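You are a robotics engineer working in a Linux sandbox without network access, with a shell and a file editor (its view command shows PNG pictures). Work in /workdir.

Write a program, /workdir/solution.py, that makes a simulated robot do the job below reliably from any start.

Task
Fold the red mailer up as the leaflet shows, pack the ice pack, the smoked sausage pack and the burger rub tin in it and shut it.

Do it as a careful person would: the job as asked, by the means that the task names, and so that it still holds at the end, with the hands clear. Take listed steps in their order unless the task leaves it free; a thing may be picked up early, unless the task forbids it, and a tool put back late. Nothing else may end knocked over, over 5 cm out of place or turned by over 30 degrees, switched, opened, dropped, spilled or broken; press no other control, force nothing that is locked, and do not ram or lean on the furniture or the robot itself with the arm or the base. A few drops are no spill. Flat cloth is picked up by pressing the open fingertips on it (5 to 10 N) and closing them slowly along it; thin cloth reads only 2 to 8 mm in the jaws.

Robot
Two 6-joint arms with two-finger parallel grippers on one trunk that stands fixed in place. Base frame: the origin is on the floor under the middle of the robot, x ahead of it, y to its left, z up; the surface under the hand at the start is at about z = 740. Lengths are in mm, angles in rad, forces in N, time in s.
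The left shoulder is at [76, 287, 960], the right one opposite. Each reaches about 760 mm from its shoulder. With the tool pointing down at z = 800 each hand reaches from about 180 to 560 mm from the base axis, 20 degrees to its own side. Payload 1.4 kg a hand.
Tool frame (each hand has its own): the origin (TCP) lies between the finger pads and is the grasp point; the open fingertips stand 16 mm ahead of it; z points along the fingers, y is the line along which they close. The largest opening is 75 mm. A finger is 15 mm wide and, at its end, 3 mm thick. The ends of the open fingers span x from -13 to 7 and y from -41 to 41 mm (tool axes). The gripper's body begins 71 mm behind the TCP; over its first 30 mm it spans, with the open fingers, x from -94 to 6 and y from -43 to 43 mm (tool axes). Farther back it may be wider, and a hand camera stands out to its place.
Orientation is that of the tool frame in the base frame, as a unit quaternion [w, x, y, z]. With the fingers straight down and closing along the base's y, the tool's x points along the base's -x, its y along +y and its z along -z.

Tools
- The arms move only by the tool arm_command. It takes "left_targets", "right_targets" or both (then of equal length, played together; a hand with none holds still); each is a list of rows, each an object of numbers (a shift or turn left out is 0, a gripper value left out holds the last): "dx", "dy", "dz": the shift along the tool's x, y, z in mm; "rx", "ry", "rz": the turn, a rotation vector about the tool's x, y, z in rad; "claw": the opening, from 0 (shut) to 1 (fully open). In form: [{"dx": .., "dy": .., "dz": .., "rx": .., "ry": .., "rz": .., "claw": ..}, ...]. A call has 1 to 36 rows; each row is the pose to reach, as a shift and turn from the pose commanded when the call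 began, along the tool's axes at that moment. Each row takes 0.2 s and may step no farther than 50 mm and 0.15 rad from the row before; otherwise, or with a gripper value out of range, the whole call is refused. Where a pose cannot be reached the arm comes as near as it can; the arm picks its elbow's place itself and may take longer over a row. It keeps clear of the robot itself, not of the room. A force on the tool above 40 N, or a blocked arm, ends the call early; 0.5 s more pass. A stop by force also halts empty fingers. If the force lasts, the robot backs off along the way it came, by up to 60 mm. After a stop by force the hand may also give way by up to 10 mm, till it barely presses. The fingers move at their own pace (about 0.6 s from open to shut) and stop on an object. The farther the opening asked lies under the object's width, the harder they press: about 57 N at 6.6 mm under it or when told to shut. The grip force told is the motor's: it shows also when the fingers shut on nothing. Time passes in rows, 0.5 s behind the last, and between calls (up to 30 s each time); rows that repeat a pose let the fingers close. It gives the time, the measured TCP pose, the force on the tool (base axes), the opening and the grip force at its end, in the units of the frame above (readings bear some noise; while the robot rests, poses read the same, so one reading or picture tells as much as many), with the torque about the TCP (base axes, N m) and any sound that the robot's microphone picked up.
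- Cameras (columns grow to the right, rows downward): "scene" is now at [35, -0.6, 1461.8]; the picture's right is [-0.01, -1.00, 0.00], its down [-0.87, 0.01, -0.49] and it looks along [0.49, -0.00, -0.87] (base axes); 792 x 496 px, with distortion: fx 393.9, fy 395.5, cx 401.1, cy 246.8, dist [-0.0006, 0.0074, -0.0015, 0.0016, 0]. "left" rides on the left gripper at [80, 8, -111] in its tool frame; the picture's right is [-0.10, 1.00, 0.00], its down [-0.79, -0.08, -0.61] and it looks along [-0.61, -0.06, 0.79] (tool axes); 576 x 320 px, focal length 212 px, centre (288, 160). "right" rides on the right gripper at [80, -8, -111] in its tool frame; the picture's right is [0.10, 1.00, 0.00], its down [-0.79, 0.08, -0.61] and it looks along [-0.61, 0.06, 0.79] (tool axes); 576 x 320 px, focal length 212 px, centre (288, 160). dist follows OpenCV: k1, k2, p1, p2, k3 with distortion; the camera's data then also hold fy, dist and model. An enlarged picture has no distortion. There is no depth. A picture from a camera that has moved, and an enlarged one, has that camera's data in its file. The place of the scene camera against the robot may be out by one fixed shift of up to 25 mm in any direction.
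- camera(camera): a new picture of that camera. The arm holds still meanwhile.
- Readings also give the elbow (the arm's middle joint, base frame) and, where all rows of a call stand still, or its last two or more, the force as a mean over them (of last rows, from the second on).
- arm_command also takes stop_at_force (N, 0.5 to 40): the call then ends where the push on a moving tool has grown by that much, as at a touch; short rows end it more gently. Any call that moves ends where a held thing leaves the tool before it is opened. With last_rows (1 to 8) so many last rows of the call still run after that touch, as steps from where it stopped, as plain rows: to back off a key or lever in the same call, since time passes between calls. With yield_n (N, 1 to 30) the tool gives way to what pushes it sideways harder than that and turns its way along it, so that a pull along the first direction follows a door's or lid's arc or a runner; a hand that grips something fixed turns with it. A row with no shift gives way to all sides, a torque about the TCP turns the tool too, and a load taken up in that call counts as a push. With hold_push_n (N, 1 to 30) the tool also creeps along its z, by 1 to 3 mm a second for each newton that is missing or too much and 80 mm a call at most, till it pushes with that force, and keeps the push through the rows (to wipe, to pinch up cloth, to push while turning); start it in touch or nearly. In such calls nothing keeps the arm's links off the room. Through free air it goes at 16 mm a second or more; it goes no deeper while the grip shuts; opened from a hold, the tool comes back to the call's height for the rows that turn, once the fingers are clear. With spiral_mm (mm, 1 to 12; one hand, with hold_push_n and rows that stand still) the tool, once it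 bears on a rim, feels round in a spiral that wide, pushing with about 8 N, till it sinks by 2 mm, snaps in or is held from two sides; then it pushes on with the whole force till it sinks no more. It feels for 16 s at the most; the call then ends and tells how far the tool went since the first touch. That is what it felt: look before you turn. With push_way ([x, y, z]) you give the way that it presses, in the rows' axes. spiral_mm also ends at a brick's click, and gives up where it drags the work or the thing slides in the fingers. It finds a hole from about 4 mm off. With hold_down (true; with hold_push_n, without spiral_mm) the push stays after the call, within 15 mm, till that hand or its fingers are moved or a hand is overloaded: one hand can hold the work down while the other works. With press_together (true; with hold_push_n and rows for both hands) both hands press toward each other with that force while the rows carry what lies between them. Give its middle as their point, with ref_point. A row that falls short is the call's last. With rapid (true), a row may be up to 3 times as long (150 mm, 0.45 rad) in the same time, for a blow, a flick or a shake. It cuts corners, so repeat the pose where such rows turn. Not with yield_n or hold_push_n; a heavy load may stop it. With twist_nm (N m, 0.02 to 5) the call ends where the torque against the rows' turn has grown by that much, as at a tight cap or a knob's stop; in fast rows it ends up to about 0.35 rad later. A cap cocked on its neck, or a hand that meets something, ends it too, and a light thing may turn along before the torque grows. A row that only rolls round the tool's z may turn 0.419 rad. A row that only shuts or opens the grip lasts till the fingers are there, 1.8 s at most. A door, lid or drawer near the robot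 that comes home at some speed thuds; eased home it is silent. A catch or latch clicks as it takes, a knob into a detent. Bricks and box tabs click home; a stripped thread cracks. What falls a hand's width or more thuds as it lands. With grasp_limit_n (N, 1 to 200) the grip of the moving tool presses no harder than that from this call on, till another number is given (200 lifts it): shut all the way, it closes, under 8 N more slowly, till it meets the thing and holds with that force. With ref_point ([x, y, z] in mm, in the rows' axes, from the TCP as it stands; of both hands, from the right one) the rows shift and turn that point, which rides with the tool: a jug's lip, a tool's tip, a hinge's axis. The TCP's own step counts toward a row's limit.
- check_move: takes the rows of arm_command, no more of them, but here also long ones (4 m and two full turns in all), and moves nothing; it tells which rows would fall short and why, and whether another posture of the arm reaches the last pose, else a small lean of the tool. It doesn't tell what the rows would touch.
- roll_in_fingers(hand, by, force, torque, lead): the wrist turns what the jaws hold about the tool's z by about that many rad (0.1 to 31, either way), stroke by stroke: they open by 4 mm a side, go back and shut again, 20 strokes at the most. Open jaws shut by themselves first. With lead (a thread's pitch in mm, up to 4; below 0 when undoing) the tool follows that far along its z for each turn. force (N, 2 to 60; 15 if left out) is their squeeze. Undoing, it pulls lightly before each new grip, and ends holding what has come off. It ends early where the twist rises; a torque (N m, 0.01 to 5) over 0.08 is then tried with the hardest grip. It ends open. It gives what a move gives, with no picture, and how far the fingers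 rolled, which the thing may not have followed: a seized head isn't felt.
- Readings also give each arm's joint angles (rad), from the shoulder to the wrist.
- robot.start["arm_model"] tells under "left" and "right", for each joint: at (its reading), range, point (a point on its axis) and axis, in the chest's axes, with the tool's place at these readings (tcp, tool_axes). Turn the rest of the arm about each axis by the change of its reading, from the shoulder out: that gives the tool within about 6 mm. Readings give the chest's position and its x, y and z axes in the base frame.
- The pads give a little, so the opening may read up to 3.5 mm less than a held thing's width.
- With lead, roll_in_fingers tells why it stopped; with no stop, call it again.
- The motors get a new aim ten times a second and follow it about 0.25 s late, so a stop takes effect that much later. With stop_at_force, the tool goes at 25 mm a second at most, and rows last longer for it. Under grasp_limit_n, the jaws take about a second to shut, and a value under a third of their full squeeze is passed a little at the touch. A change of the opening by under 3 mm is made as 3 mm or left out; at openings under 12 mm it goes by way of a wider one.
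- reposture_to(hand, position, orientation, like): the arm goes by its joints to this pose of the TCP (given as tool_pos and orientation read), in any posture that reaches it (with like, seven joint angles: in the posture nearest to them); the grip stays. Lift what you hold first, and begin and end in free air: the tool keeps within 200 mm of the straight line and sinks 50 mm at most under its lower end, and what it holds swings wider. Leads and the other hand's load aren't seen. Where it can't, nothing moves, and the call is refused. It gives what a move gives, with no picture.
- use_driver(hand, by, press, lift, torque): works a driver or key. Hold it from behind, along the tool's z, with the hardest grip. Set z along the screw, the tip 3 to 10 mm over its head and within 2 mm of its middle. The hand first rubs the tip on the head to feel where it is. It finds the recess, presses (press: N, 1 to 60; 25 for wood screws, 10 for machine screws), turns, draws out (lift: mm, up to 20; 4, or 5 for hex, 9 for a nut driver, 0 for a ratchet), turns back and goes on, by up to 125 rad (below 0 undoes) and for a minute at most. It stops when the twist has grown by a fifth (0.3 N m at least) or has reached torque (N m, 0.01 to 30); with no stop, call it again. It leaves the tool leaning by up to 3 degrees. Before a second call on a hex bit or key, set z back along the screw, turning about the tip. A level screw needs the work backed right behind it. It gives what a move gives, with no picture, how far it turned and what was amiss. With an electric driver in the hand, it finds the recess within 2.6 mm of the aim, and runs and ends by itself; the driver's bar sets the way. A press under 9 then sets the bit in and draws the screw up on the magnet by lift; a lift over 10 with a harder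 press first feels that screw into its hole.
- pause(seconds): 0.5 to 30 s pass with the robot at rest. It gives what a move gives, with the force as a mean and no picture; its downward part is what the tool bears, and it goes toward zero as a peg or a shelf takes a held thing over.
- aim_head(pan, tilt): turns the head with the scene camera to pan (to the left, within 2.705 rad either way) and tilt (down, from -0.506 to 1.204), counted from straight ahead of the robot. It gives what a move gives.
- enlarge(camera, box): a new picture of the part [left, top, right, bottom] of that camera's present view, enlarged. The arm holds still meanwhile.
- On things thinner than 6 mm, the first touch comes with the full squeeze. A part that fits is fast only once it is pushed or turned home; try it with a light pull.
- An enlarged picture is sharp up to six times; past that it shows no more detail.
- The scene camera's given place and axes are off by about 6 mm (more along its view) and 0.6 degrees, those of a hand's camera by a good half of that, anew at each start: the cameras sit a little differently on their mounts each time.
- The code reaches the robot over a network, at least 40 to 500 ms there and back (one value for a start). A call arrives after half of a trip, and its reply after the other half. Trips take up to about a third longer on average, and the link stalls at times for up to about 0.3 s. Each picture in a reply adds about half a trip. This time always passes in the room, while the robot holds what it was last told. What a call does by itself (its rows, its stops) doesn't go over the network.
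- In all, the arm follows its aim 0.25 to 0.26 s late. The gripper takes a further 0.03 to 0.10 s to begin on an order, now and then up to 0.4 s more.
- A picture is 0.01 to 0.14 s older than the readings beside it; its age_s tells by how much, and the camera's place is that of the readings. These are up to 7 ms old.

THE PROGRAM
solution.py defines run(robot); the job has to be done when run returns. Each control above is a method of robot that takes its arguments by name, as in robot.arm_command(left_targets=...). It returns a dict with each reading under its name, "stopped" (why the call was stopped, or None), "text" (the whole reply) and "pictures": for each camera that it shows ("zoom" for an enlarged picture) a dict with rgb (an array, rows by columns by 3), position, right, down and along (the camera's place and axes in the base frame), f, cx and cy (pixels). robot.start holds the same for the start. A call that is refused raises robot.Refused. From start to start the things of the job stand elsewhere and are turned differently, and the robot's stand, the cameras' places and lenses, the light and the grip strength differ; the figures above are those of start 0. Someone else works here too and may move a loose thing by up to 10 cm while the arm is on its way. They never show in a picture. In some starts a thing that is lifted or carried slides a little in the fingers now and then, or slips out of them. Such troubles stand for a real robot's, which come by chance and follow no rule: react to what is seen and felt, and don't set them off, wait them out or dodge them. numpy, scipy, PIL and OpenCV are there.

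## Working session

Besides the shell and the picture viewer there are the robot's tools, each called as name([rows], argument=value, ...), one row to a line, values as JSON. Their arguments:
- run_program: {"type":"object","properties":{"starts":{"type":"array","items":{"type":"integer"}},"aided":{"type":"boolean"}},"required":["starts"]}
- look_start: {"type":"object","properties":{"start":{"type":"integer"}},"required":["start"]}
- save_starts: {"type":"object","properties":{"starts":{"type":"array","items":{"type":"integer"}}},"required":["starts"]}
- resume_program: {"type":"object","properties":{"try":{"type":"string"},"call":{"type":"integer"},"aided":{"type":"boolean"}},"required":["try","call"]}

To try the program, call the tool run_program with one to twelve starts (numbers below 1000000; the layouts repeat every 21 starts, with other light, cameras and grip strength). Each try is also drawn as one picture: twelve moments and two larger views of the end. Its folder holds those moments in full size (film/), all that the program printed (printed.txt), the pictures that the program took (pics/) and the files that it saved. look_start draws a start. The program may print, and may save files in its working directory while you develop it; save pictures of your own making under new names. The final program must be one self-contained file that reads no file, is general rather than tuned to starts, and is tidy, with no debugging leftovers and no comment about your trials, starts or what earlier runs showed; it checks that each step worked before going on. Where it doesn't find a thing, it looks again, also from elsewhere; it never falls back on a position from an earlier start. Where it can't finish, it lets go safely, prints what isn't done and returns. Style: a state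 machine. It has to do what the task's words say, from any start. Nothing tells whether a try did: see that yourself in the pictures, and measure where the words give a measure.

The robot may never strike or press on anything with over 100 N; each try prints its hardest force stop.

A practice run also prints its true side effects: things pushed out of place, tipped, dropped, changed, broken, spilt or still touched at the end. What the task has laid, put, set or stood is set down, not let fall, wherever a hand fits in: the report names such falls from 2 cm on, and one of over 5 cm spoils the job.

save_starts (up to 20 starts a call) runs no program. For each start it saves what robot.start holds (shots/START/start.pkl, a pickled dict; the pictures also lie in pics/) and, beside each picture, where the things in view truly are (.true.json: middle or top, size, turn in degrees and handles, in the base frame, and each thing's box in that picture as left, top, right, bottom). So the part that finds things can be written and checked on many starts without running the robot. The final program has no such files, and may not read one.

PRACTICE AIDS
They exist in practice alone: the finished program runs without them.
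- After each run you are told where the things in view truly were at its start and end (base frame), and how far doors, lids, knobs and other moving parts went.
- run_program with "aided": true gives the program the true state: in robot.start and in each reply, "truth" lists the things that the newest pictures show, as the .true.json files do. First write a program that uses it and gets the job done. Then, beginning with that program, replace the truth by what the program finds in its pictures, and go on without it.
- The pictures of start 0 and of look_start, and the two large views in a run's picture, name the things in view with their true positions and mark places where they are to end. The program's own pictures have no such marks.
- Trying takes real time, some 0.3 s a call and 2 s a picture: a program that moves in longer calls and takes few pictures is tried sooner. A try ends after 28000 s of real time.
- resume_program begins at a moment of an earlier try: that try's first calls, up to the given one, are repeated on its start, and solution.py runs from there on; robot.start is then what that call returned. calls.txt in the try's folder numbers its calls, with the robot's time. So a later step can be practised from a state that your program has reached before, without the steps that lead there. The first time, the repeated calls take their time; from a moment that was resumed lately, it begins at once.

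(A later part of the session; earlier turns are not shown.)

```bash
cd /workdir; cat src/g_job.py | sed -n 400,740p
```

```text
            return True
        spot = Spot((66, 140, 145), ry(-56) @ DOWN, TIP, 0)
        hand.move(spot.but((-45, 75, 20), R=rz(45) @ rx(-50) @ DOWN), spot.but((-35, 0, 0)), step=40)
        hand.move(spot, spot.but(U * 20, force=U * 1.5), step=10, rest=15)
        hand.note("flat")
        hand.move(spot.but((-25, 0, 0)), spot.but((-60, 90, -20), R=ry(-40) @ DOWN), step=30)
        return self.look({hand.part("wing"): (2, 8)})[hand.part("wing")] < 6

    def look_at_side(self, hand, outer, inner):
        hand.move(BESIDE, step=45)
        self.look({hand.part("outer"): outer, hand.part("inner"): inner, hand.part("top"): (4, 2)})
        return hand.angle("outer"), hand.angle("top") + hand.angle("inner")

    def lift_side(self, hand):
        hand.stroke(INNER_FLAT, sum(map(hand.angle, ("outer", "top", "inner"))), 42, 16, 9)
        return sum(self.look_at_side(hand, (1, 2), (18, 12))) > 18

    def raise_side(self, hand):
        angle = hand.angle("top") + hand.angle("inner")
        r = hand.grab(INNER, angle, angle - 48)
        if not hand.holds(CARD):
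            hand.let_go(60, 60)
            self.look_at_side(hand, (3, 8), (25, 20))
            return False

        def held(outer, inner, force):
            return Spot(on_side(outer, inner, r, INNER.hinge[0]), INNER.R(inner - 90), HEEL, 0, force)

        hand.move(held(0, 80, -UP * 2), held(0, 100, -UP * 2), step=12, rest=10)
        hand.note("bent")
        hand.sweep(lambda a: held(a, 116, side_normal(a) * (0.3 + a / 40)), [[15, 30, 45], [60, 75], [88]], 12, tries=2)
        hand.wait(15)
        hand.note("swung")
        hand.move(held(75, 105, side_normal(75)), held(52, 105, UP * 0), step=12, rest=1)
        hand.let_go(50, 45)
        outer, inner = self.look_at_side(hand, (52, 14), (47, 14))
        return outer > 40 and inner > 30

    def roll_side(self, hand):
        outer = hand.angle("outer")
        inner = outer + hand.angle("top") + hand.angle("inner")

        def pushing(outer, inner, force, gap=0):
            return Spot(on_side(outer, inner, 40, 12) - side_normal(inner) * (2 + gap), STRADDLE, vec(6, -37.5, 16), 75,
                        force * side_normal(inner))

        start = pushing(outer, inner, 0, 12)
        hand.move(start.but((-20, 40, 40)), start, step=30)
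        for outer, inner, force in ((75, 130, 1), (85, 150, 2), (88, 170, 3), (88, 190, 3), (88, 210, 3), (88, 225, 3)):
            hand.move(pushing(outer, inner, force), step=10, rest=1)
            hand.note("roll", vec(6, -37.5, 16))
        for width, v, z in ((52, 103, 32), (40, 104, 22), (28, 104.7, 18)):
            hand.move(Spot((20, v, z), STRADDLE, HEEL, width, -UP * 2), step=8, rest=2, grasp_limit_n=200)
            hand.note("squeeze", HEEL)
        hand.jaws(21, 3)
        hand.note("squeeze", HEEL)
        return hand.width() < 30

    def lock_side(self, hand):
        """The palm presses the wall's top down till its tabs click. The jaws bring the tabs over their slots,
        and then give the top room to widen."""
        def press(force, side=0.0, rest=2):
            hand.move(ON_SIDE.but(force=V * side - UP * force), step=5, rest=rest)
            hand.note("press %d %d %s" % (force, side, self.body.robot.tab(hand.name)), PALM)

        clicks = self.body.clicks
        hand.move(ON_SIDE.but(UP * 10), step=8)
        press(8)
        hand.jaws(16, 3)
        hand.jaws(12.4, 3)
        for side in (0, -2, 2, 0, -3, 3, 0):
            hand.jaws(9.2, 3)
            press(20, side)
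            press(30, side, 14)
            hand.jaws(13, 14)
            hand.note("open " + self.body.robot.tab(hand.name), PALM)
            if self.body.clicks > clicks:
                break
            press(10)
        return True

    def leave_side(self, hand):
        """Let go of a side wall, and see that it stays."""
        self.unstraddle(hand)
        self.look({hand.part("outer"): (80, 16), hand.part("top"): (86, 3), hand.part("inner"): (94, 12)}, 1.5)
        return hand.angle("outer") > 80

    def unstraddle(self, hand):
        hand.let_go(42, 0)
        hand.move(Spot((-10, 105, 85), STRADDLE, HEEL), step=25)
        hand.move(BESIDE, step=35)

    def hold_side(self, hand):
        hand.move(ON_SIDE.but((0, 0, 75), width=42), step=35)
        hand.settle()
        hand.move(ON_SIDE.but(UP * 10), step=15)
        hand.move(ON_SIDE.but(width=13, force=-UP * 20), step=5, rest=1)
        hand.note("holds", PALM)
        return True

    def unclamp(self, hand):
        self.unstraddle(hand)
        self.look_at_side(hand, (1, 2), (hand.angle("inner"), 6))
        return True

    def leave_sides(self):
        self.unstraddle(self.right)
        for hand in self.hands:
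            hand.park(75)
        angles = self.look({"front": (89, 3), "back": (89, 3)}, 2)
        return min(angles[hand.part("outer")] for hand in self.hands) > 80

    # ---- packing

    def level(self, item):
        return CARD + item.height * self.items.index(item)

    def in_box(self, item):
        """Whether a thing shows in the box. The next one is laid on it."""
        middle = self.mailer.pose(UP * self.level(item))
        mark = Band(item.name, item.band, item.width, (0.02, -0.035)) if item.band else item
        pose = mark.search(self.body.scene(middle + rectangle(260, 320)), self.sight.table_colour, middle, (40, 66), 0.45)
        self.right.note("inbox %s %.2f %s" % (item.name[:3], mark.score, pose and self.mailer.pose.inv()(pose.p).round()))
        if pose is not None:
            self.stack = np.clip(self.mailer.pose.inv()(pose.p), (-8, -8, 0), (16, 8, 0))
        return pose is not None

    def pack(self, item):
        self.look()
        if not self.sight.find(item):
            return self.in_box(item)
        hand = self.hand_for(item)
        item.pose, grip = self.choose_grip(hand, item.pose, PACKING_LEANS)
        if grip is None:
            self.set_aside(item, lambda outline: overlap(outline, self.mailer.pose(rectangle(300, 500))))
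            return False

        def held(u, v, z, tilt, turn=90):
            place = self.stack + (u, v * SIDE[hand.name], z)
            return self.mailer.pose * Pose(place, ry(-tilt) @ rz(-turn * SIDE[hand.name])) * grip

        floor = self.level(item)
        way = [held(-14, 220, 95, 15), held(-4, 0, 95, 20), held(0, 0, floor + 25, 12)]
        if self.pick(hand, item, grip):
            via = [held(20, 370, 45, 0, 0)] if item.pose.R[1, 0] * SIDE[hand.name] > 0.3 else []
            hand.move(*via, held(0, 300, 50, 5, 75), step=25)
            if hand.holds(item.width):
                hand.move(*way[:2], step=25)
            if hand.holds(item.width):
                hand.move(way[2], step=15)
                self.put(hand, item, held(-1, 0, floor + 4, 9))
                hand.move(*way[::-1], step=25)
        hand.jaws(75)
        hand.park()
        self.look()
        return self.in_box(item)

    # ---- the lid

    def tuck(self):
        crease = panel_pose("lid", self.mailer.angles)([264.2, 35, CARD / 2]) - UP * CARD / 2
        return Flap(crease, U, 61.5, rx(-38) @ ACROSS)

    def fold_tuck(self):
        """Take the tuck by its faces and turn it forward."""
        hand, tuck, angles = self.right, self.tuck(), self.mailer.angles
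        hold = tuck.gripped(angles["back"] + angles["lid"] + angles["tuck"] + 6, 43, 60)
        hand.move(hold.drawn_back(45).but(V * 90, R=tuck.R(15)), hold.drawn_back(40), step=40)
        hand.move(hold, step=15)
        hand.jaws(0, 6, grasp_limit_n=40)
        hand.note("tuck held")
        hand.move(*[tuck.gripped(a, 43, 0, U * 1.2) for a in (110, 130, 150, 166)], step=12, rest=5)
        hand.note("tuck bent")
        if hand.holds(CARD):
            hand.move(self.on_tuck(6, 72, 45, 5.3, 2.9, 14).but(R=tuck.R(72)), step=10)
            self.push_tuck(((76, 45, 5.3, 2.5), (88, 45, 5.3, 1.4), (100, 44, 5.4, 0.3), (112, 43, 5.5, -0.3)))
        else:
            hand.let_go(60, 60)
        hand.park(0)
        return self.look({"tuck": (60, 30), "lid": (1, 4.5)})["tuck"] > 40

    def on_tuck(self, lid, fold, r, across, along, width=70):
        """One fingertip on the tuck's outside, pushing across it and along it, toward its crease."""
        frame = panel_pose("tuck", {"back": self.mailer.angles["back"], "lid": lid, "tuck": fold})
        return Spot(frame([264.2 + r, 35, 0]), self.tuck().R(60), HEEL + V * width / 2, width, frame.R @ vec(-along, 0, across))

    def push_tuck(self, stages):
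        hand = self.right
        for fold, r, across, along in stages + ((124, 42, 5.6, -0.6), (134, 40, 5.8, -0.7), (142, 39, 6, -0.7)):
            hand.move(self.on_tuck(min(6, (125 - fold) / 5), fold, r, across, along), step=10, rest=1)
            hand.note("tuck", HEEL + V * 35)
        hand.wait(20)
        hand.note("tuck", HEEL + V * 35)
        clear = self.on_tuck(0, 70, 45, 0, 0)
        hand.move(self.on_tuck(0, 115, 43, 3, 0), self.on_tuck(0, 95, 45, 1.3, 0), clear, step=12)
        hand.move(clear.but((-20, 120, 10)), step=30)

    def press_tuck(self):
        """Push the tuck round once more, if it does not yet stand square to the lid."""
        fold = self.mailer.angles["tuck"]
        if fold < 74:
            start = self.on_tuck(0, fold - 18, 45, 0, 0)
            self.right.move(start.but((-20, 120, 10)), start, step=35)
            self.push_tuck(((fold + 10, 45, 1.5, 0.5), (fold + 25, 44, 3.3, 0.3), (112, 43, 5, -0.3)))
            self.right.park(0)
            self.look({"tuck": (80, 20), "lid": (1, 4.5)})
        return self.mailer.angles["tuck"] > 68

    def hold_front(self, hand):
        self.look()
        hold = FRONT_LOW.gripped(90, 47, 30)
        hand.move(hold.but((0, 150, 70)), hold.but(UP * 40), step=40)
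        hand.move(hold, step=15)
        hand.jaws(0, 4, grasp_limit_n=200)
        self.carry(hand, SIDE_WORK, 10)
        hand.move(FRONT_LOW.gripped(90, 47, 0, -UP * 16), step=10)
        hand.note("holds")
        return hand.holds(CARD)

    def release(self, hand):
        hand.let_go(24, 0)
        hand.move(FRONT_LOW.gripped(90, 92, 24), FRONT_LOW.gripped(90, 110, 24).but(V * 150, R=rx(-40) @ rz(-45) @ DOWN), step=30)
        hand.park(0)
        return True

    def wing(self, lid, fold):
        return panel_pose("left wing", {"back": self.mailer.angles["back"], "lid": lid, "left wing": fold})

    def turn_wing(self, hand):
        """Take a wing by its faces and turn it in."""
        def held(fold, width=0):
            frame = self.wing(self.mailer.angles["lid"], fold)
            return Spot(frame([194, 136, CARD / 2]), frame.R @ WING_GRIP, HEEL, width)

        start = held(hand.angle("wing"), 50)
        hand.move(start.drawn_back(55), step=45)
        hand.move(start, step=15)
        hand.jaws(0, 6, grasp_limit_n=40)
        hand.note("wing held", HEEL)
        hand.move(*map(held, (20, 40, 60, 74, 86)), step=12, rest=12)
        hand.note("wing bent", HEEL)
        hand.move(held(70), held(50), step=12)
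        hand.jaws(30)
        hand.move(held(50, 30).drawn_back(50), step=20)
        return self.look({hand.part("wing"): (45, 20), "lid": (self.mailer.angles["lid"], 4.5)})[hand.part("wing")] > 35

    def press_wing(self, hand):
        """Push a wing round till it lies on the lid, so that it stays in."""
        def pressing(fold, push, gap=0):
            frame = self.wing(self.mailer.angles["lid"] + np.interp(fold, (50, 70, 90, 130), (0, 3, 0, -5)), fold)
            return Spot(frame([181, 141, -gap]), rz(np.interp(fold, (50, 170), (12, 58))) @ rx(-62) @ DOWN, HEEL, 0,
                        frame.R @ UP * push)

        start = pressing(hand.angle("wing"), 0, 14)
        hand.move(start.but((-35, 50, 10), R=rz(5) @ rx(-45) @ DOWN), start.but(V * 40), start, step=35)
        for leg in (((50, 0), (68, 1.6), (86, 3.2)), ((105, 3.6), (125, 3.6)), ((145, 3.8), (160, 4.2)), ((172, 5),)):
            hand.move(*[pressing(*at) for at in leg], step=10, rest=1)
            hand.note("wing", HEEL)
        hand.wait(15)
        hand.note("wing", HEEL)
        clear = pressing(85, 0, 10)
        hand.move(pressing(140, 2), pressing(105, 0), clear, clear.but((-10, 90, 30)), step=20)
        return self.look({hand.part("wing"): (92, 25), "lid": (self.mailer.angles["lid"], 4.5)})[hand.part("wing")] > 88

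    def on_lid(self, lid, torque, gap=0):
        """The open fingers on the lid. While it is steep, their sloping edges press its top both forward and down."""
        frame = panel_pose("lid", {"back": self.mailer.angles["back"], "lid": lid})
        slope = lid + self.mailer.angles["back"] - 90
        lean = np.interp(slope, (25, 40, 65, 85), (50, 40, 22, 6))
        R = ry(-lean) @ DOWN
        if slope < lean:
            return Spot(frame([265.6, 35, 0]) - R[:, 0] * gap, R, HEEL - UP * 28, 50, R[:, 0] * torque / 130 / cosd(lean - slope))
        return Spot(frame([237.6, 35, -gap]), R, HEEL, 50, frame.R @ UP * torque / 103)

    def lower_lid(self):
        """The right hand leads the lid down to half way, while the left keeps the box from sliding."""
        hand, lid = self.right, self.mailer.angles["lid"]
        stop = Spot((-69, 5, 30), GUIDING, HEEL, 0)
        self.left.move(stop.but((-35, 170, 70)), stop.but((-22, 0, 5)), step=40)
        self.left.settle()
        self.left.move(stop.but(force=U * 0.3), step=10)
        self.left.note("stop", HEEL)
        start = self.on_lid(lid, 0, 25)
        hand.move(start.but((0, 130, 0)), start, step=40)
        hand.move(self.on_lid(lid, 0), step=8)
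        for angle in (6, 13, 20, 28, 36, 44, 54):
            if angle > min(lid, 50):
                spot = self.on_lid(angle, np.clip(20 * (angle - lid), 60, 240))
                hand.move(spot, step=8, rest=1)
                hand.note("lower", spot.at)
        return self.look({"lid": (50, 6)})["lid"] > 40 or self.leave_lid() > 84

    def shut(self):
        """The left hand bends the tuck in behind the front wall, as the lid comes down."""
        pusher, guide, back = self.right, self.left, self.mailer.angles["back"]

        def on_tuck(lid, fold, r, torque, gap=0):
            frame = panel_pose("tuck", {"back": back, "lid": lid, "tuck": fold})
            return Spot(frame([264.2 + r, 55, -3 - gap]), GUIDING, HEEL, 0, frame.R @ UP * torque / r)

        start = on_tuck(52, self.mailer.angles["tuck"], 46, 0, 15)
        guide.move(Spot((-110, 40, 40), GUIDING, HEEL), start.but((-18, 0, -10)), start, step=30)
        for lid, *tuck in ((54, 100, 46, 60), (54, 115, 46, 115), (58, 117, 44, 120), (63, 117, 40, 120),
                           (67, 116, 34, 120), (71, 114, 28, 110)):
            self.body.move(6, 1, right=pusher.goal(self.on_lid(lid, 240)), left=guide.goal(on_tuck(lid, *tuck)))
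            guide.note("guide", HEEL), pusher.note("lid", HEEL)
        away = on_tuck(71, 90, 26, 0)
        guide.move(away, away.but((-15, 0, 5)), step=8)
        guide.note("away", HEEL)
        guide.move(away.but((-20, 150, 60)), step=30)
        return self.look({"lid": (71, 6), "tuck": (102, 10)}, 1.5)["lid"] > 60 or self.leave_lid() > 84

    def press_home(self):
        """Press the lid down, hard only if nothing is in its way, and see that it stays."""
        hand, back = self.right, self.mailer.angles["back"]
        for slope, torque in ((166, 300), (172, 300), (177, 300), (180, 500), (181, 1000), (182, 1800), (182, 2600)):
            if torque > 500 and hand.place(HEEL)[2] > 80:
                break
            hand.move(self.on_lid(slope - back, torque), step=6, rest=2)
            hand.note("lid", HEEL)
        hand.wait(20)
        return self.leave_lid() > 84

    def leave_lid(self):
        """Take the hands off the lid. Gives its angle."""
        pose = self.right.aimed()
        self.right.move(pose, pose.shifted(0, 0, 25), step=8, rest=3)
        self.right.move(pose.shifted(10, 0, 75), step=15)
        self.left.move(self.left.aimed().shifted(-15, 60, 0))
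        for hand in self.hands:
            hand.park()
        self.body.robot.pause(seconds=5)
        return self.look({"lid": (55, 30), "tuck": (85, 12)}, 2)["lid"]

    def give_up(self):
        for hand in self.hands:
            try:
                hand.let_go(min(75, hand.width() + 25), 60)
                hand.park()
            except (OutOfReach, self.body.robot.Refused):
                print("The %s hand has no way back." % hand.name)
```

```bash
cd /workdir; cat src/h_run.py src/e_hand.py src/d_body.py
```

```text
# ---------------------------------------------------------------- the state machine

# Each state, in the order of the job: the state to go on from if it didn't work, and how often it may be tried.
STATES = {
    "survey": (None, 3),
    "clear": (None, 2),
    "square": (None, 2),
    "lift_front": (None, 3),
    "grip_front": ("lift_front", 3),
    "crease_back": (None, 3),
    "stand_front": (None, 2),
    "front_ear right": (None, 3),
    "raise_back": (None, 3),
    "back_ear right": (None, 3),
    "lift_side right": (None, 4),
    "change_hands": (None, 1),
    "back_ear left": (None, 3),
    "front_ear left": (None, 3),
    "lift_side left": (None, 4),
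    "centre": (None, 1),
    "clamp": (None, 1),
    "flatten_wing right": (None, 3),
    "raise_side right": (None, 2),
    "roll_side right": (None, 1),
    "lock_side right": (None, 1),
    "leave_side right": ("roll_side right", 3),
    "hold_side right": (None, 1),
    "unclamp left": (None, 1),
    "raise_side left": (None, 2),
    "roll_side left": (None, 1),
    "lock_side left": (None, 1),
    "leave_side left": ("roll_side left", 3),
    "leave_sides": (None, 1),
    "pack ice": (None, 5),
    "pack sausage": (None, 5),
    "pack tin": (None, 5),
    "hold_front left": (None, 1),
    "fold_tuck": (None, 3),
    "press_tuck": (None, 2),
    "turn_wing right": (None, 2),
    "press_wing right": (None, 2),
    "release left": (None, 1),
    "hold_front right": (None, 1),
    "turn_wing left": (None, 2),
    "press_wing left": (None, 2),
    "release right": (None, 1),
    "lower_lid": (None, 4),
    "shut": ("lower_lid", 3),
    "press_home": ("lower_lid", 3),
}


class Machine:
    def __init__(self, robot):
        self.robot, self.job = robot, Job(robot)
        self.to_do, self.tries = list(STATES), Counter()

    def enter(self, state):
        subjects = dict(zip(HANDS + ("ice", "sausage", "tin"), self.job.hands + self.job.items))
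        step, *words = state.split()
        try:
            return getattr(self.job, step)(*[subjects[word] for word in words])
        except (OutOfReach, self.robot.Refused) as trouble:
            print("%s: %s" % (state, trouble))
            return False

    def advance(self):
        """Do the next state. Tells whether the job can go on."""
        state, order = self.to_do[0], list(STATES)
        fallback, limit = STATES[state]
        self.tries[state] += 1
        if self.enter(state):
            self.to_do.pop(0)
            return True
        self.to_do = order[order.index(fallback or state):]
        return self.tries[state] < limit


def run(robot):
    machine = Machine(robot)
    while machine.to_do:
        if not machine.advance():
            machine.job.give_up()
            print("Not done: " + ", ".join(machine.to_do))
            return
    print("The mailer is folded, packed and shut.")


# ---------------------------------------------------------------- a hand at the mailer

TIP = vec(0, 0, 16)                 # between the fingertips, in the tool's frame
HEEL = vec(6, 0, 16)                # the fingertips' corner on the camera's side
PALM = vec(6, 0, -71)               # the palm's edge on the camera's side
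ACROSS = rz(-90) @ DOWN             # fingers down, closing along U, camera outward


class Spot:
    """The tool's point `at` on a place of the mailer's frame, with the tool's axes, opening and push."""

    def __init__(self, place, R, at=TIP, width=None, force=(0, 0, 0), lever=None):
        self.place, self.R, self.at = vec(*place), R, vec(*at)
        self.width, self.force, self.lever = width, vec(*force), lever

    def but(self, by=(0, 0, 0), **changes):
        spot = copy(self)
        spot.__dict__.update(changes)
        spot.place = spot.place + by
        return spot

    def free(self, by=(0, 0, 0), **changes):
        return self.but(by, force=np.zeros(3), **changes)

    def drawn_back(self, length, **changes):
        return self.free(-self.R[:, 2] * length, **changes)


class Flap:
    """A panel that turns about a crease, with the tool's axes that point at it when it stands upright."""

    def __init__(self, hinge, out, length, R):
        self.hinge, self.out, self.length, self.upright = vec(*hinge), out, length, R
        self.axis = np.cross(out, UP)
        self.inward = -np.sign(R[:, 1] @ out)

    def R(self, turn):
        return expm(self.axis * np.radians(turn)) @ self.upright

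    def way(self, angle):
        return self.out * cosd(angle) + UP * sind(angle)

    def point(self, angle, r=None):
        return self.hinge + UP * CARD / 2 + self.way(angle) * (self.length if r is None else r)

    def inner_tip(self, width):
        return TIP + V * self.inward * width / 2

    def outer_pad(self, width, depth):
        return HEEL - V * self.inward * width / 2 + depth * self.upright[2]

    def gripped(self, angle, r, width=0, force=(0, 0, 0)):
        return Spot(self.point(angle, r), self.R(angle - 90), HEEL, width, force)


class Hand:
    """One hand at work. Spots are given as for the left hand; the right hand mirrors them."""

    def __init__(self, body, mailer, name):
        self.body, self.mailer, self.name = body, mailer, name
        self.mirror = np.diag([1.0, SIDE[name], 1.0])
        self.parking = self.own(Pose([265, 505, 1000], rz(45) @ ry(-14) @ rz(-65) @ DOWN))

    def own(self, pose):
        return Pose(self.mirror @ pose.p, self.mirror @ pose.R @ self.mirror)

    def goal(self, spot):
        M, frame = self.mirror, self.mailer.pose
        R = M @ spot.R @ M
        return Goal(frame * Pose(M @ spot.place - R @ M @ spot.at, R), spot.width, frame.R @ M @ spot.force,
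                    M @ (spot.at if spot.lever is None else spot.lever))

    def place(self, at=TIP):
        return self.mirror @ self.mailer.pose.inv()(self.body.pose(self.name)(self.mirror @ at))

    def part(self, panel):
        return self.name + " " + panel

    def angle(self, panel):
        return self.mailer.angles[self.part(panel)]

    def holds(self, width):
        """Whether the jaws stand as they do on a thing of that width."""
        return max(width - 7, 0.8) < self.width() < width + 3.5

    def width(self):
        return self.body.width(self.name)

    def aimed(self):
        return self.body.goal[self.name].pose

    def move(self, *spots, step=20, rest=0, **options):
        goals = [self.goal(s) if isinstance(s, Spot) else s for s in spots]
        return self.body.move(step, rest, **{self.name: goals}, **options)

    def wait(self, rows):
        self.jaws(self.body.goal[self.name].width, rows)

    def jaws(self, width, rest=2, **options):
        self.body.stay(self.name, width, rest + 1, options)

    def settle(self):
        self.body.settle(**{self.name: self.aimed()})

    def let_go(self, width, back, lean=0):
        """Take the push off, open, and draw back along the fingers."""
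        pose = self.aimed()
        self.move(pose, step=12)
        self.jaws(width)
        self.move(Pose(pose.p - pose.R[:, 2] * back, ry(-lean) @ pose.R), step=25)

    def park(self, width=None):
        pose = self.aimed()
        if width is None and np.linalg.norm(pose.p - self.parking.p) < 20:
            return
        high = pose.shifted(0, SIDE[self.name] * 50, max(0.0, TABLE + 130 - pose.p[2]))
        self.move(high, Goal(self.parking, width), step=45)

    def sweep(self, path, legs, step=14, most=2.0, tries=3):
        """Push a panel along path(angle); the soft arm's lag tells how much more or less force that takes."""
        gain, arm = 1.0, self.body.arm[self.name]
        for k, leg in enumerate(legs + [legs[-1][-1:]] * tries):
            spots = [path(angle) for angle in leg]
            self.move(*[s.but(force=s.force * gain) for s in spots], step=step)
            end = spots[-1]
            lag = (end.place - self.place(end.at)) @ unit(end.force)
            self.note("sweep %d lag %.1f f %.1f" % (leg[-1], lag, gain * np.linalg.norm(end.force)), end.at)
            if k >= len(legs) - 1 and lag < 1.5:
                break
            point = self.body.pose(self.name)(self.mirror @ end.at)
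            levers = self.mailer.pose.R @ self.mirror @ unit(end.force) @ arm.jacobian(self.body.joints(self.name), point)[1][:3]
            give = (levers ** 2 / Arm.STIFFNESS).sum()
            gain = np.clip(gain + 0.8 * lag / give / np.linalg.norm(end.force), 0.4, most)
        return lag

    def stroke(self, flap, angle, top, press=20, squeeze=12):
        """Bend a flat flap up: one fingertip stands behind its crease, the other catches its edge and rolls up."""
        at, middle, start = flap.inner_tip(75), flap.inner_tip(8), flap.R(-2)
        spot = Spot(flap.hinge + flap.out * min(-3, flap.length * cosd(angle) - 71) + UP * 2.3, start, at, 75)
        above = [spot.but(UP * 90)] if self.place(at)[2] > 70 else []
        self.move(*above, spot.but(UP * (9 + flap.length * sind(angle))), step=40)
        self.settle()
        self.move(spot, spot.but(force=-UP * 9, lever=middle), step=8)
        self.move(spot.but(at=flap.inner_tip(37 + flap.length * cosd(angle) / 2), width=30, force=-UP * 9, lever=middle),
                  step=6, rest=3, grasp_limit_n=7)
        at = flap.inner_tip(self.width())
        self.note("shut", at)
        spot = Spot(self.place(at), start, at, 30, -UP * press, middle)
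        self.move(spot, step=6)
        self.move(spot.but(width=26, force=spot.force - flap.out * squeeze * 0.2), step=6, rest=2, grasp_limit_n=squeeze)
        spot = spot.but(width=26, force=spot.force - flap.out * squeeze * 0.4, lever=None)
        self.move(spot.but(R=flap.R(3)), spot.but(R=flap.R(top + 2)), step=10, rest=15)
        self.note("top", at)
        self.move(spot.but(R=flap.R(top + 2), width=75), spot.but(R=flap.R(top), width=75, force=-UP * 3), step=10, rest=2)
        spot = spot.free(at=flap.inner_tip(75), width=75)
        self.move(spot.but(UP * 25, R=flap.R(top * 0.9)), spot.but(UP * 60 + flap.out * 5, R=flap.R(5)))

    def grab(self, flap, angle, turn):
        """Take a raised flap by its faces, righting it as the jaws shut. Gives the fingertips' distance from the crease."""
        R, depth = flap.R(turn), min(24, (flap.point(angle)[2] - 5) / cosd(turn))

        def jam(a):
            return 3 + depth / np.tan(np.radians(a - turn))

        wide = jam(angle) + 16
        spot = Spot(flap.point(angle), R, flap.outer_pad(wide, depth), wide)
        self.move(spot.but(flap.way(turn) * 5).drawn_back(depth + 20), step=30)
        self.settle()
        self.move(spot.but(flap.way(turn) * 5), spot, step=10)
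        self.move(spot.but(at=flap.outer_pad(jam(angle), depth), width=0), step=10, rest=1, grasp_limit_n=15)
        self.note("jam")
        self.move(*[Spot(flap.point(a), R, flap.outer_pad(jam(a), depth), 0, -UP * 2)
                    for a in np.linspace(angle, 90 + turn, 7)[1:]], step=10, rest=2, grasp_limit_n=30)
        self.note("grab")
        return flap.length - depth


# ---------------------------------------------------------------- moving and looking

class Goal:
    """A pose of the tool, its opening in mm, and the force with which its point `at` pushes there."""

    def __init__(self, pose, width=None, force=(0, 0, 0), at=(0, 0, 0)):
        self.pose, self.width = pose, width
        self.wrench = np.r_[force, np.cross(pose.R @ at, force)].astype(float)


class Body:
    """The robot, moved by the tools' true poses."""

    def __init__(self, robot):
        self.robot = robot
        self.reading = robot.start
        self.arm = {h: Arm(h, robot.start) for h in HANDS}
        self.command = {h: self.read(h) for h in HANDS}
        self.posture = {h: self.joints(h) for h in HANDS}
        self.goal = {h: Goal(self.pose(h), self.width(h)) for h in HANDS}
        self.clicks, self.stopped = 0, ""
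        self.head_turn, self.head_shift = np.eye(3), np.zeros(3)

    def read(self, hand):
        return Pose(self.reading[hand + "_tool_pos"], quat_matrix(self.reading[hand + "_orientation"]))

    def joints(self, hand):
        return np.array(self.reading[hand + "_joint angles"])[JOINTS]

    def pose(self, hand):
        return self.arm[hand].true_pose(self.joints(hand), self.read(hand))

    def width(self, hand):
        return self.reading[hand + "_grip_width"]

    def recalibrate(self, hand):
        arm = self.arm[hand]
        arm.calibrate()
        self.goal[hand].pose = arm.true_pose(self.posture[hand], self.command[hand])

    def move(self, step=30.0, rest=0, **paths):
        """Lead the hands through their goals (or poses), together, by at most step mm a row."""
        options = {k: paths.pop(k) for k in list(paths) if k not in HANDS}
        paths = {h: p if isinstance(p, list) else [p] for h, p in paths.items()}
        rows, now, q = {h: [] for h in paths}, dict(self.goal), dict(self.posture)
        for leg in range(max(map(len, paths.values()))):
            ends = {h: p[min(leg, len(p) - 1)] for h, p in paths.items()}
            ends = {h: copy(e) if isinstance(e, Goal) else Goal(e) for h, e in ends.items()}
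            ways = {h: ends[h].pose.minus(now[h].pose) for h in paths}
            count = max(max(np.linalg.norm(w[:3]) / step, np.linalg.norm(w[3:]) / min(0.12, step / 100),
                            np.linalg.norm(ends[h].wrench[:3] - now[h].wrench[:3]) / 5) for h, w in ways.items())
            count = max(1, int(np.ceil(count)))
            for h, end in ends.items():
                if end.width is None:
                    end.width = now[h].width
                for t in np.arange(1, count + 1) / count:
                    between = Goal(now[h].pose.moved(ways[h] * t), now[h].width + (end.width - now[h].width) * t)
                    between.wrench = now[h].wrench + (end.wrench - now[h].wrench) * t
                    aim, q[h] = self.arm[h].aim(between.pose, q[h], between.wrench)
                    rows[h].append((aim, q[h], between))
                now[h] = end
        return self.play({h: r + r[-1:] * rest for h, r in rows.items()}, options)

    def stay(self, hand, width, rows, options):
        """Hold a hand still for some rows, with its jaws going to that opening."""
        goal = copy(self.goal[hand])
        goal.width = width
        return self.play({hand: [(self.command[hand], self.posture[hand], goal)] * rows}, options)

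    def play(self, rows, options):
        """Send the rows. Card that shifts in the jaws stops a call too; the rest of its rows then follow."""
        rows, stops = self.refined(rows, 48), 0
        while any(rows.values()):
            done = min(36, max(map(len, rows.values())))
            whole = self.send({h: r[:done] for h, r in rows.items()}, options)
            if not whole:
                row, stops = re.search(r"row (\d+)", self.stopped), stops + 1
                if "left the tool" not in self.stopped or stops > 4:
                    return False
                done = (int(row[1]) if row else done) - 1
            rows = self.refined({h: r[done:] for h, r in rows.items()}, 48 if whole else 10)
        return True

    def refined(self, rows, first_step):
        """The rows, with more of them wherever a step would be too long for the robot."""
        last, fine, step = dict(self.command), {h: [] for h in rows}, first_step
        for together in zip(*rows.values()):
            ways = {h: row[0].minus(last[h]) for h, row in zip(rows, together)}
            count = int(max(max(np.linalg.norm(w[:3]) / step, np.linalg.norm(w[3:]) / 0.145) for w in ways.values())) + 1
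            for h, (aim, q, goal) in zip(rows, together):
                fine[h] += [(last[h].moved(ways[h] * k / count), q, goal) for k in range(1, count + 1)]
                last[h], step = aim, 48
        return fine

    def row(self, hand, pose, width):
        local = self.command[hand].inv() * pose
        row = dict(zip(("dx", "dy", "dz", "rx", "ry", "rz"), np.r_[local.p, logm(local.R)].round(6).tolist()))
        return dict(row, claw=float(np.clip(width / 75, 0, 1)))

    def reaches(self, hand, poses, spare=6):
        """Whether the open hand can go through these poses, with some degrees to spare in every joint."""
        arm, q, rows = self.arm[hand], MID_POSTURE, []
        try:
            for pose in poses:
                aim, q = arm.aim(pose, q, np.zeros(6))
                if min((q - arm.limits[:, 0]).min(), (arm.limits[:, 1] - q).min(), q[2] - 0.4) < np.radians(spare):
                    return False
                rows.append(self.row(hand, aim, 75))
        except OutOfReach:
            return False
        return "short" not in self.robot.check_move(**{hand + "_targets": rows})["text"]

    def send(self, rows, options):
        """One call. A stop takes the push off both hands, so the hand that holds the work is pressed down again."""
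        targets = {h + "_targets": [self.row(h, pose, goal.width) for pose, _, goal in poses] for h, poses in rows.items()}
        if any(np.abs(pose.minus(self.command[h])).max() > 1e-3 for h in rows for pose, _, _ in rows[h]):
            verdict = self.robot.check_move(**targets)["text"]
            if "short" in verdict:
                raise OutOfReach(verdict)
        reply = self.reading = self.robot.arm_command(**targets, **options)
        self.clicks += reply["text"].partition("heard")[2].split("\n")[0].count("click")
        for h, poses in rows.items():
            self.command[h], self.posture[h], self.goal[h] = poses[-1]
        if not reply["stopped"] and "out of reach" not in reply["text"]:
            return True
        held = {h: self.goal[h] for h in HANDS if h not in rows}
        for h in HANDS:
            self.resync(h)
        if held:
            self.move(10, **held, **{h: self.goal[h] for h in rows})
        self.stopped = reply["stopped"] or ""
        return False

    def resync(self, hand):
        """After a stop the robot's aim is known only roughly: set it to where the hand is."""
        pose = self.command[hand] = self.read(hand)
        self.posture[hand], self.goal[hand] = self.joints(hand), Goal(self.pose(hand), self.goal[hand].width)
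        with suppress(self.robot.Refused):
            self.reading = self.robot.reposture_to(
                hand=hand, position=pose.p.tolist(), orientation=np.roll(Rotation.from_matrix(pose.R).as_quat(), 1).tolist(),
                like=self.reading[hand + "_joint angles"])

    def settle(self, **goals):
        """Take out what the joints' friction leaves between the free hands and their goals."""
        for _ in range(3):
            misses = {h: g.minus(self.pose(h)) for h, g in goals.items()}
            misses = {h: m for h, m in misses.items() if np.linalg.norm(m[:3]) > 1.5}
            if not misses:
                return
            self.move(**{h: self.goal[h].pose.shifted(np.clip(0.7 * m[:3], -6, 6)) for h, m in misses.items()})

    def scene(self, around=None):
        """A picture of the scene camera, enlarged on the given points if any."""
        if around is None:
            picture = self.robot.camera(camera="scene")["pictures"]["scene"]
        else:
            pixels = self.whole.project(np.asarray(around, float))
            size = np.array(self.whole.rgb.shape[1::-1])
            low, high = np.clip(pixels.min(0) - 8, 0, size - 40), np.clip(pixels.max(0) + 8, 40, size)
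            picture = self.robot.enlarge(camera="scene", box=[int(v) for v in np.r_[low, high]])["pictures"]["zoom"]
        view = View.of(picture)
        view.pose = Pose(view.pose.p + self.head_shift, view.pose.R @ self.head_turn)
        if around is None:
            self.whole = view
        return view

    def hand_view(self, hand):
        """A picture of a hand's camera, at the camera's true pose."""
        view = View.of(self.robot.camera(camera=hand)["pictures"][hand])
        mount = self.read(hand).inv() * view.pose
        view = view.at(self.pose(hand) * self.arm[hand].true_mount(mount))
        view.mount = mount
        return view
```

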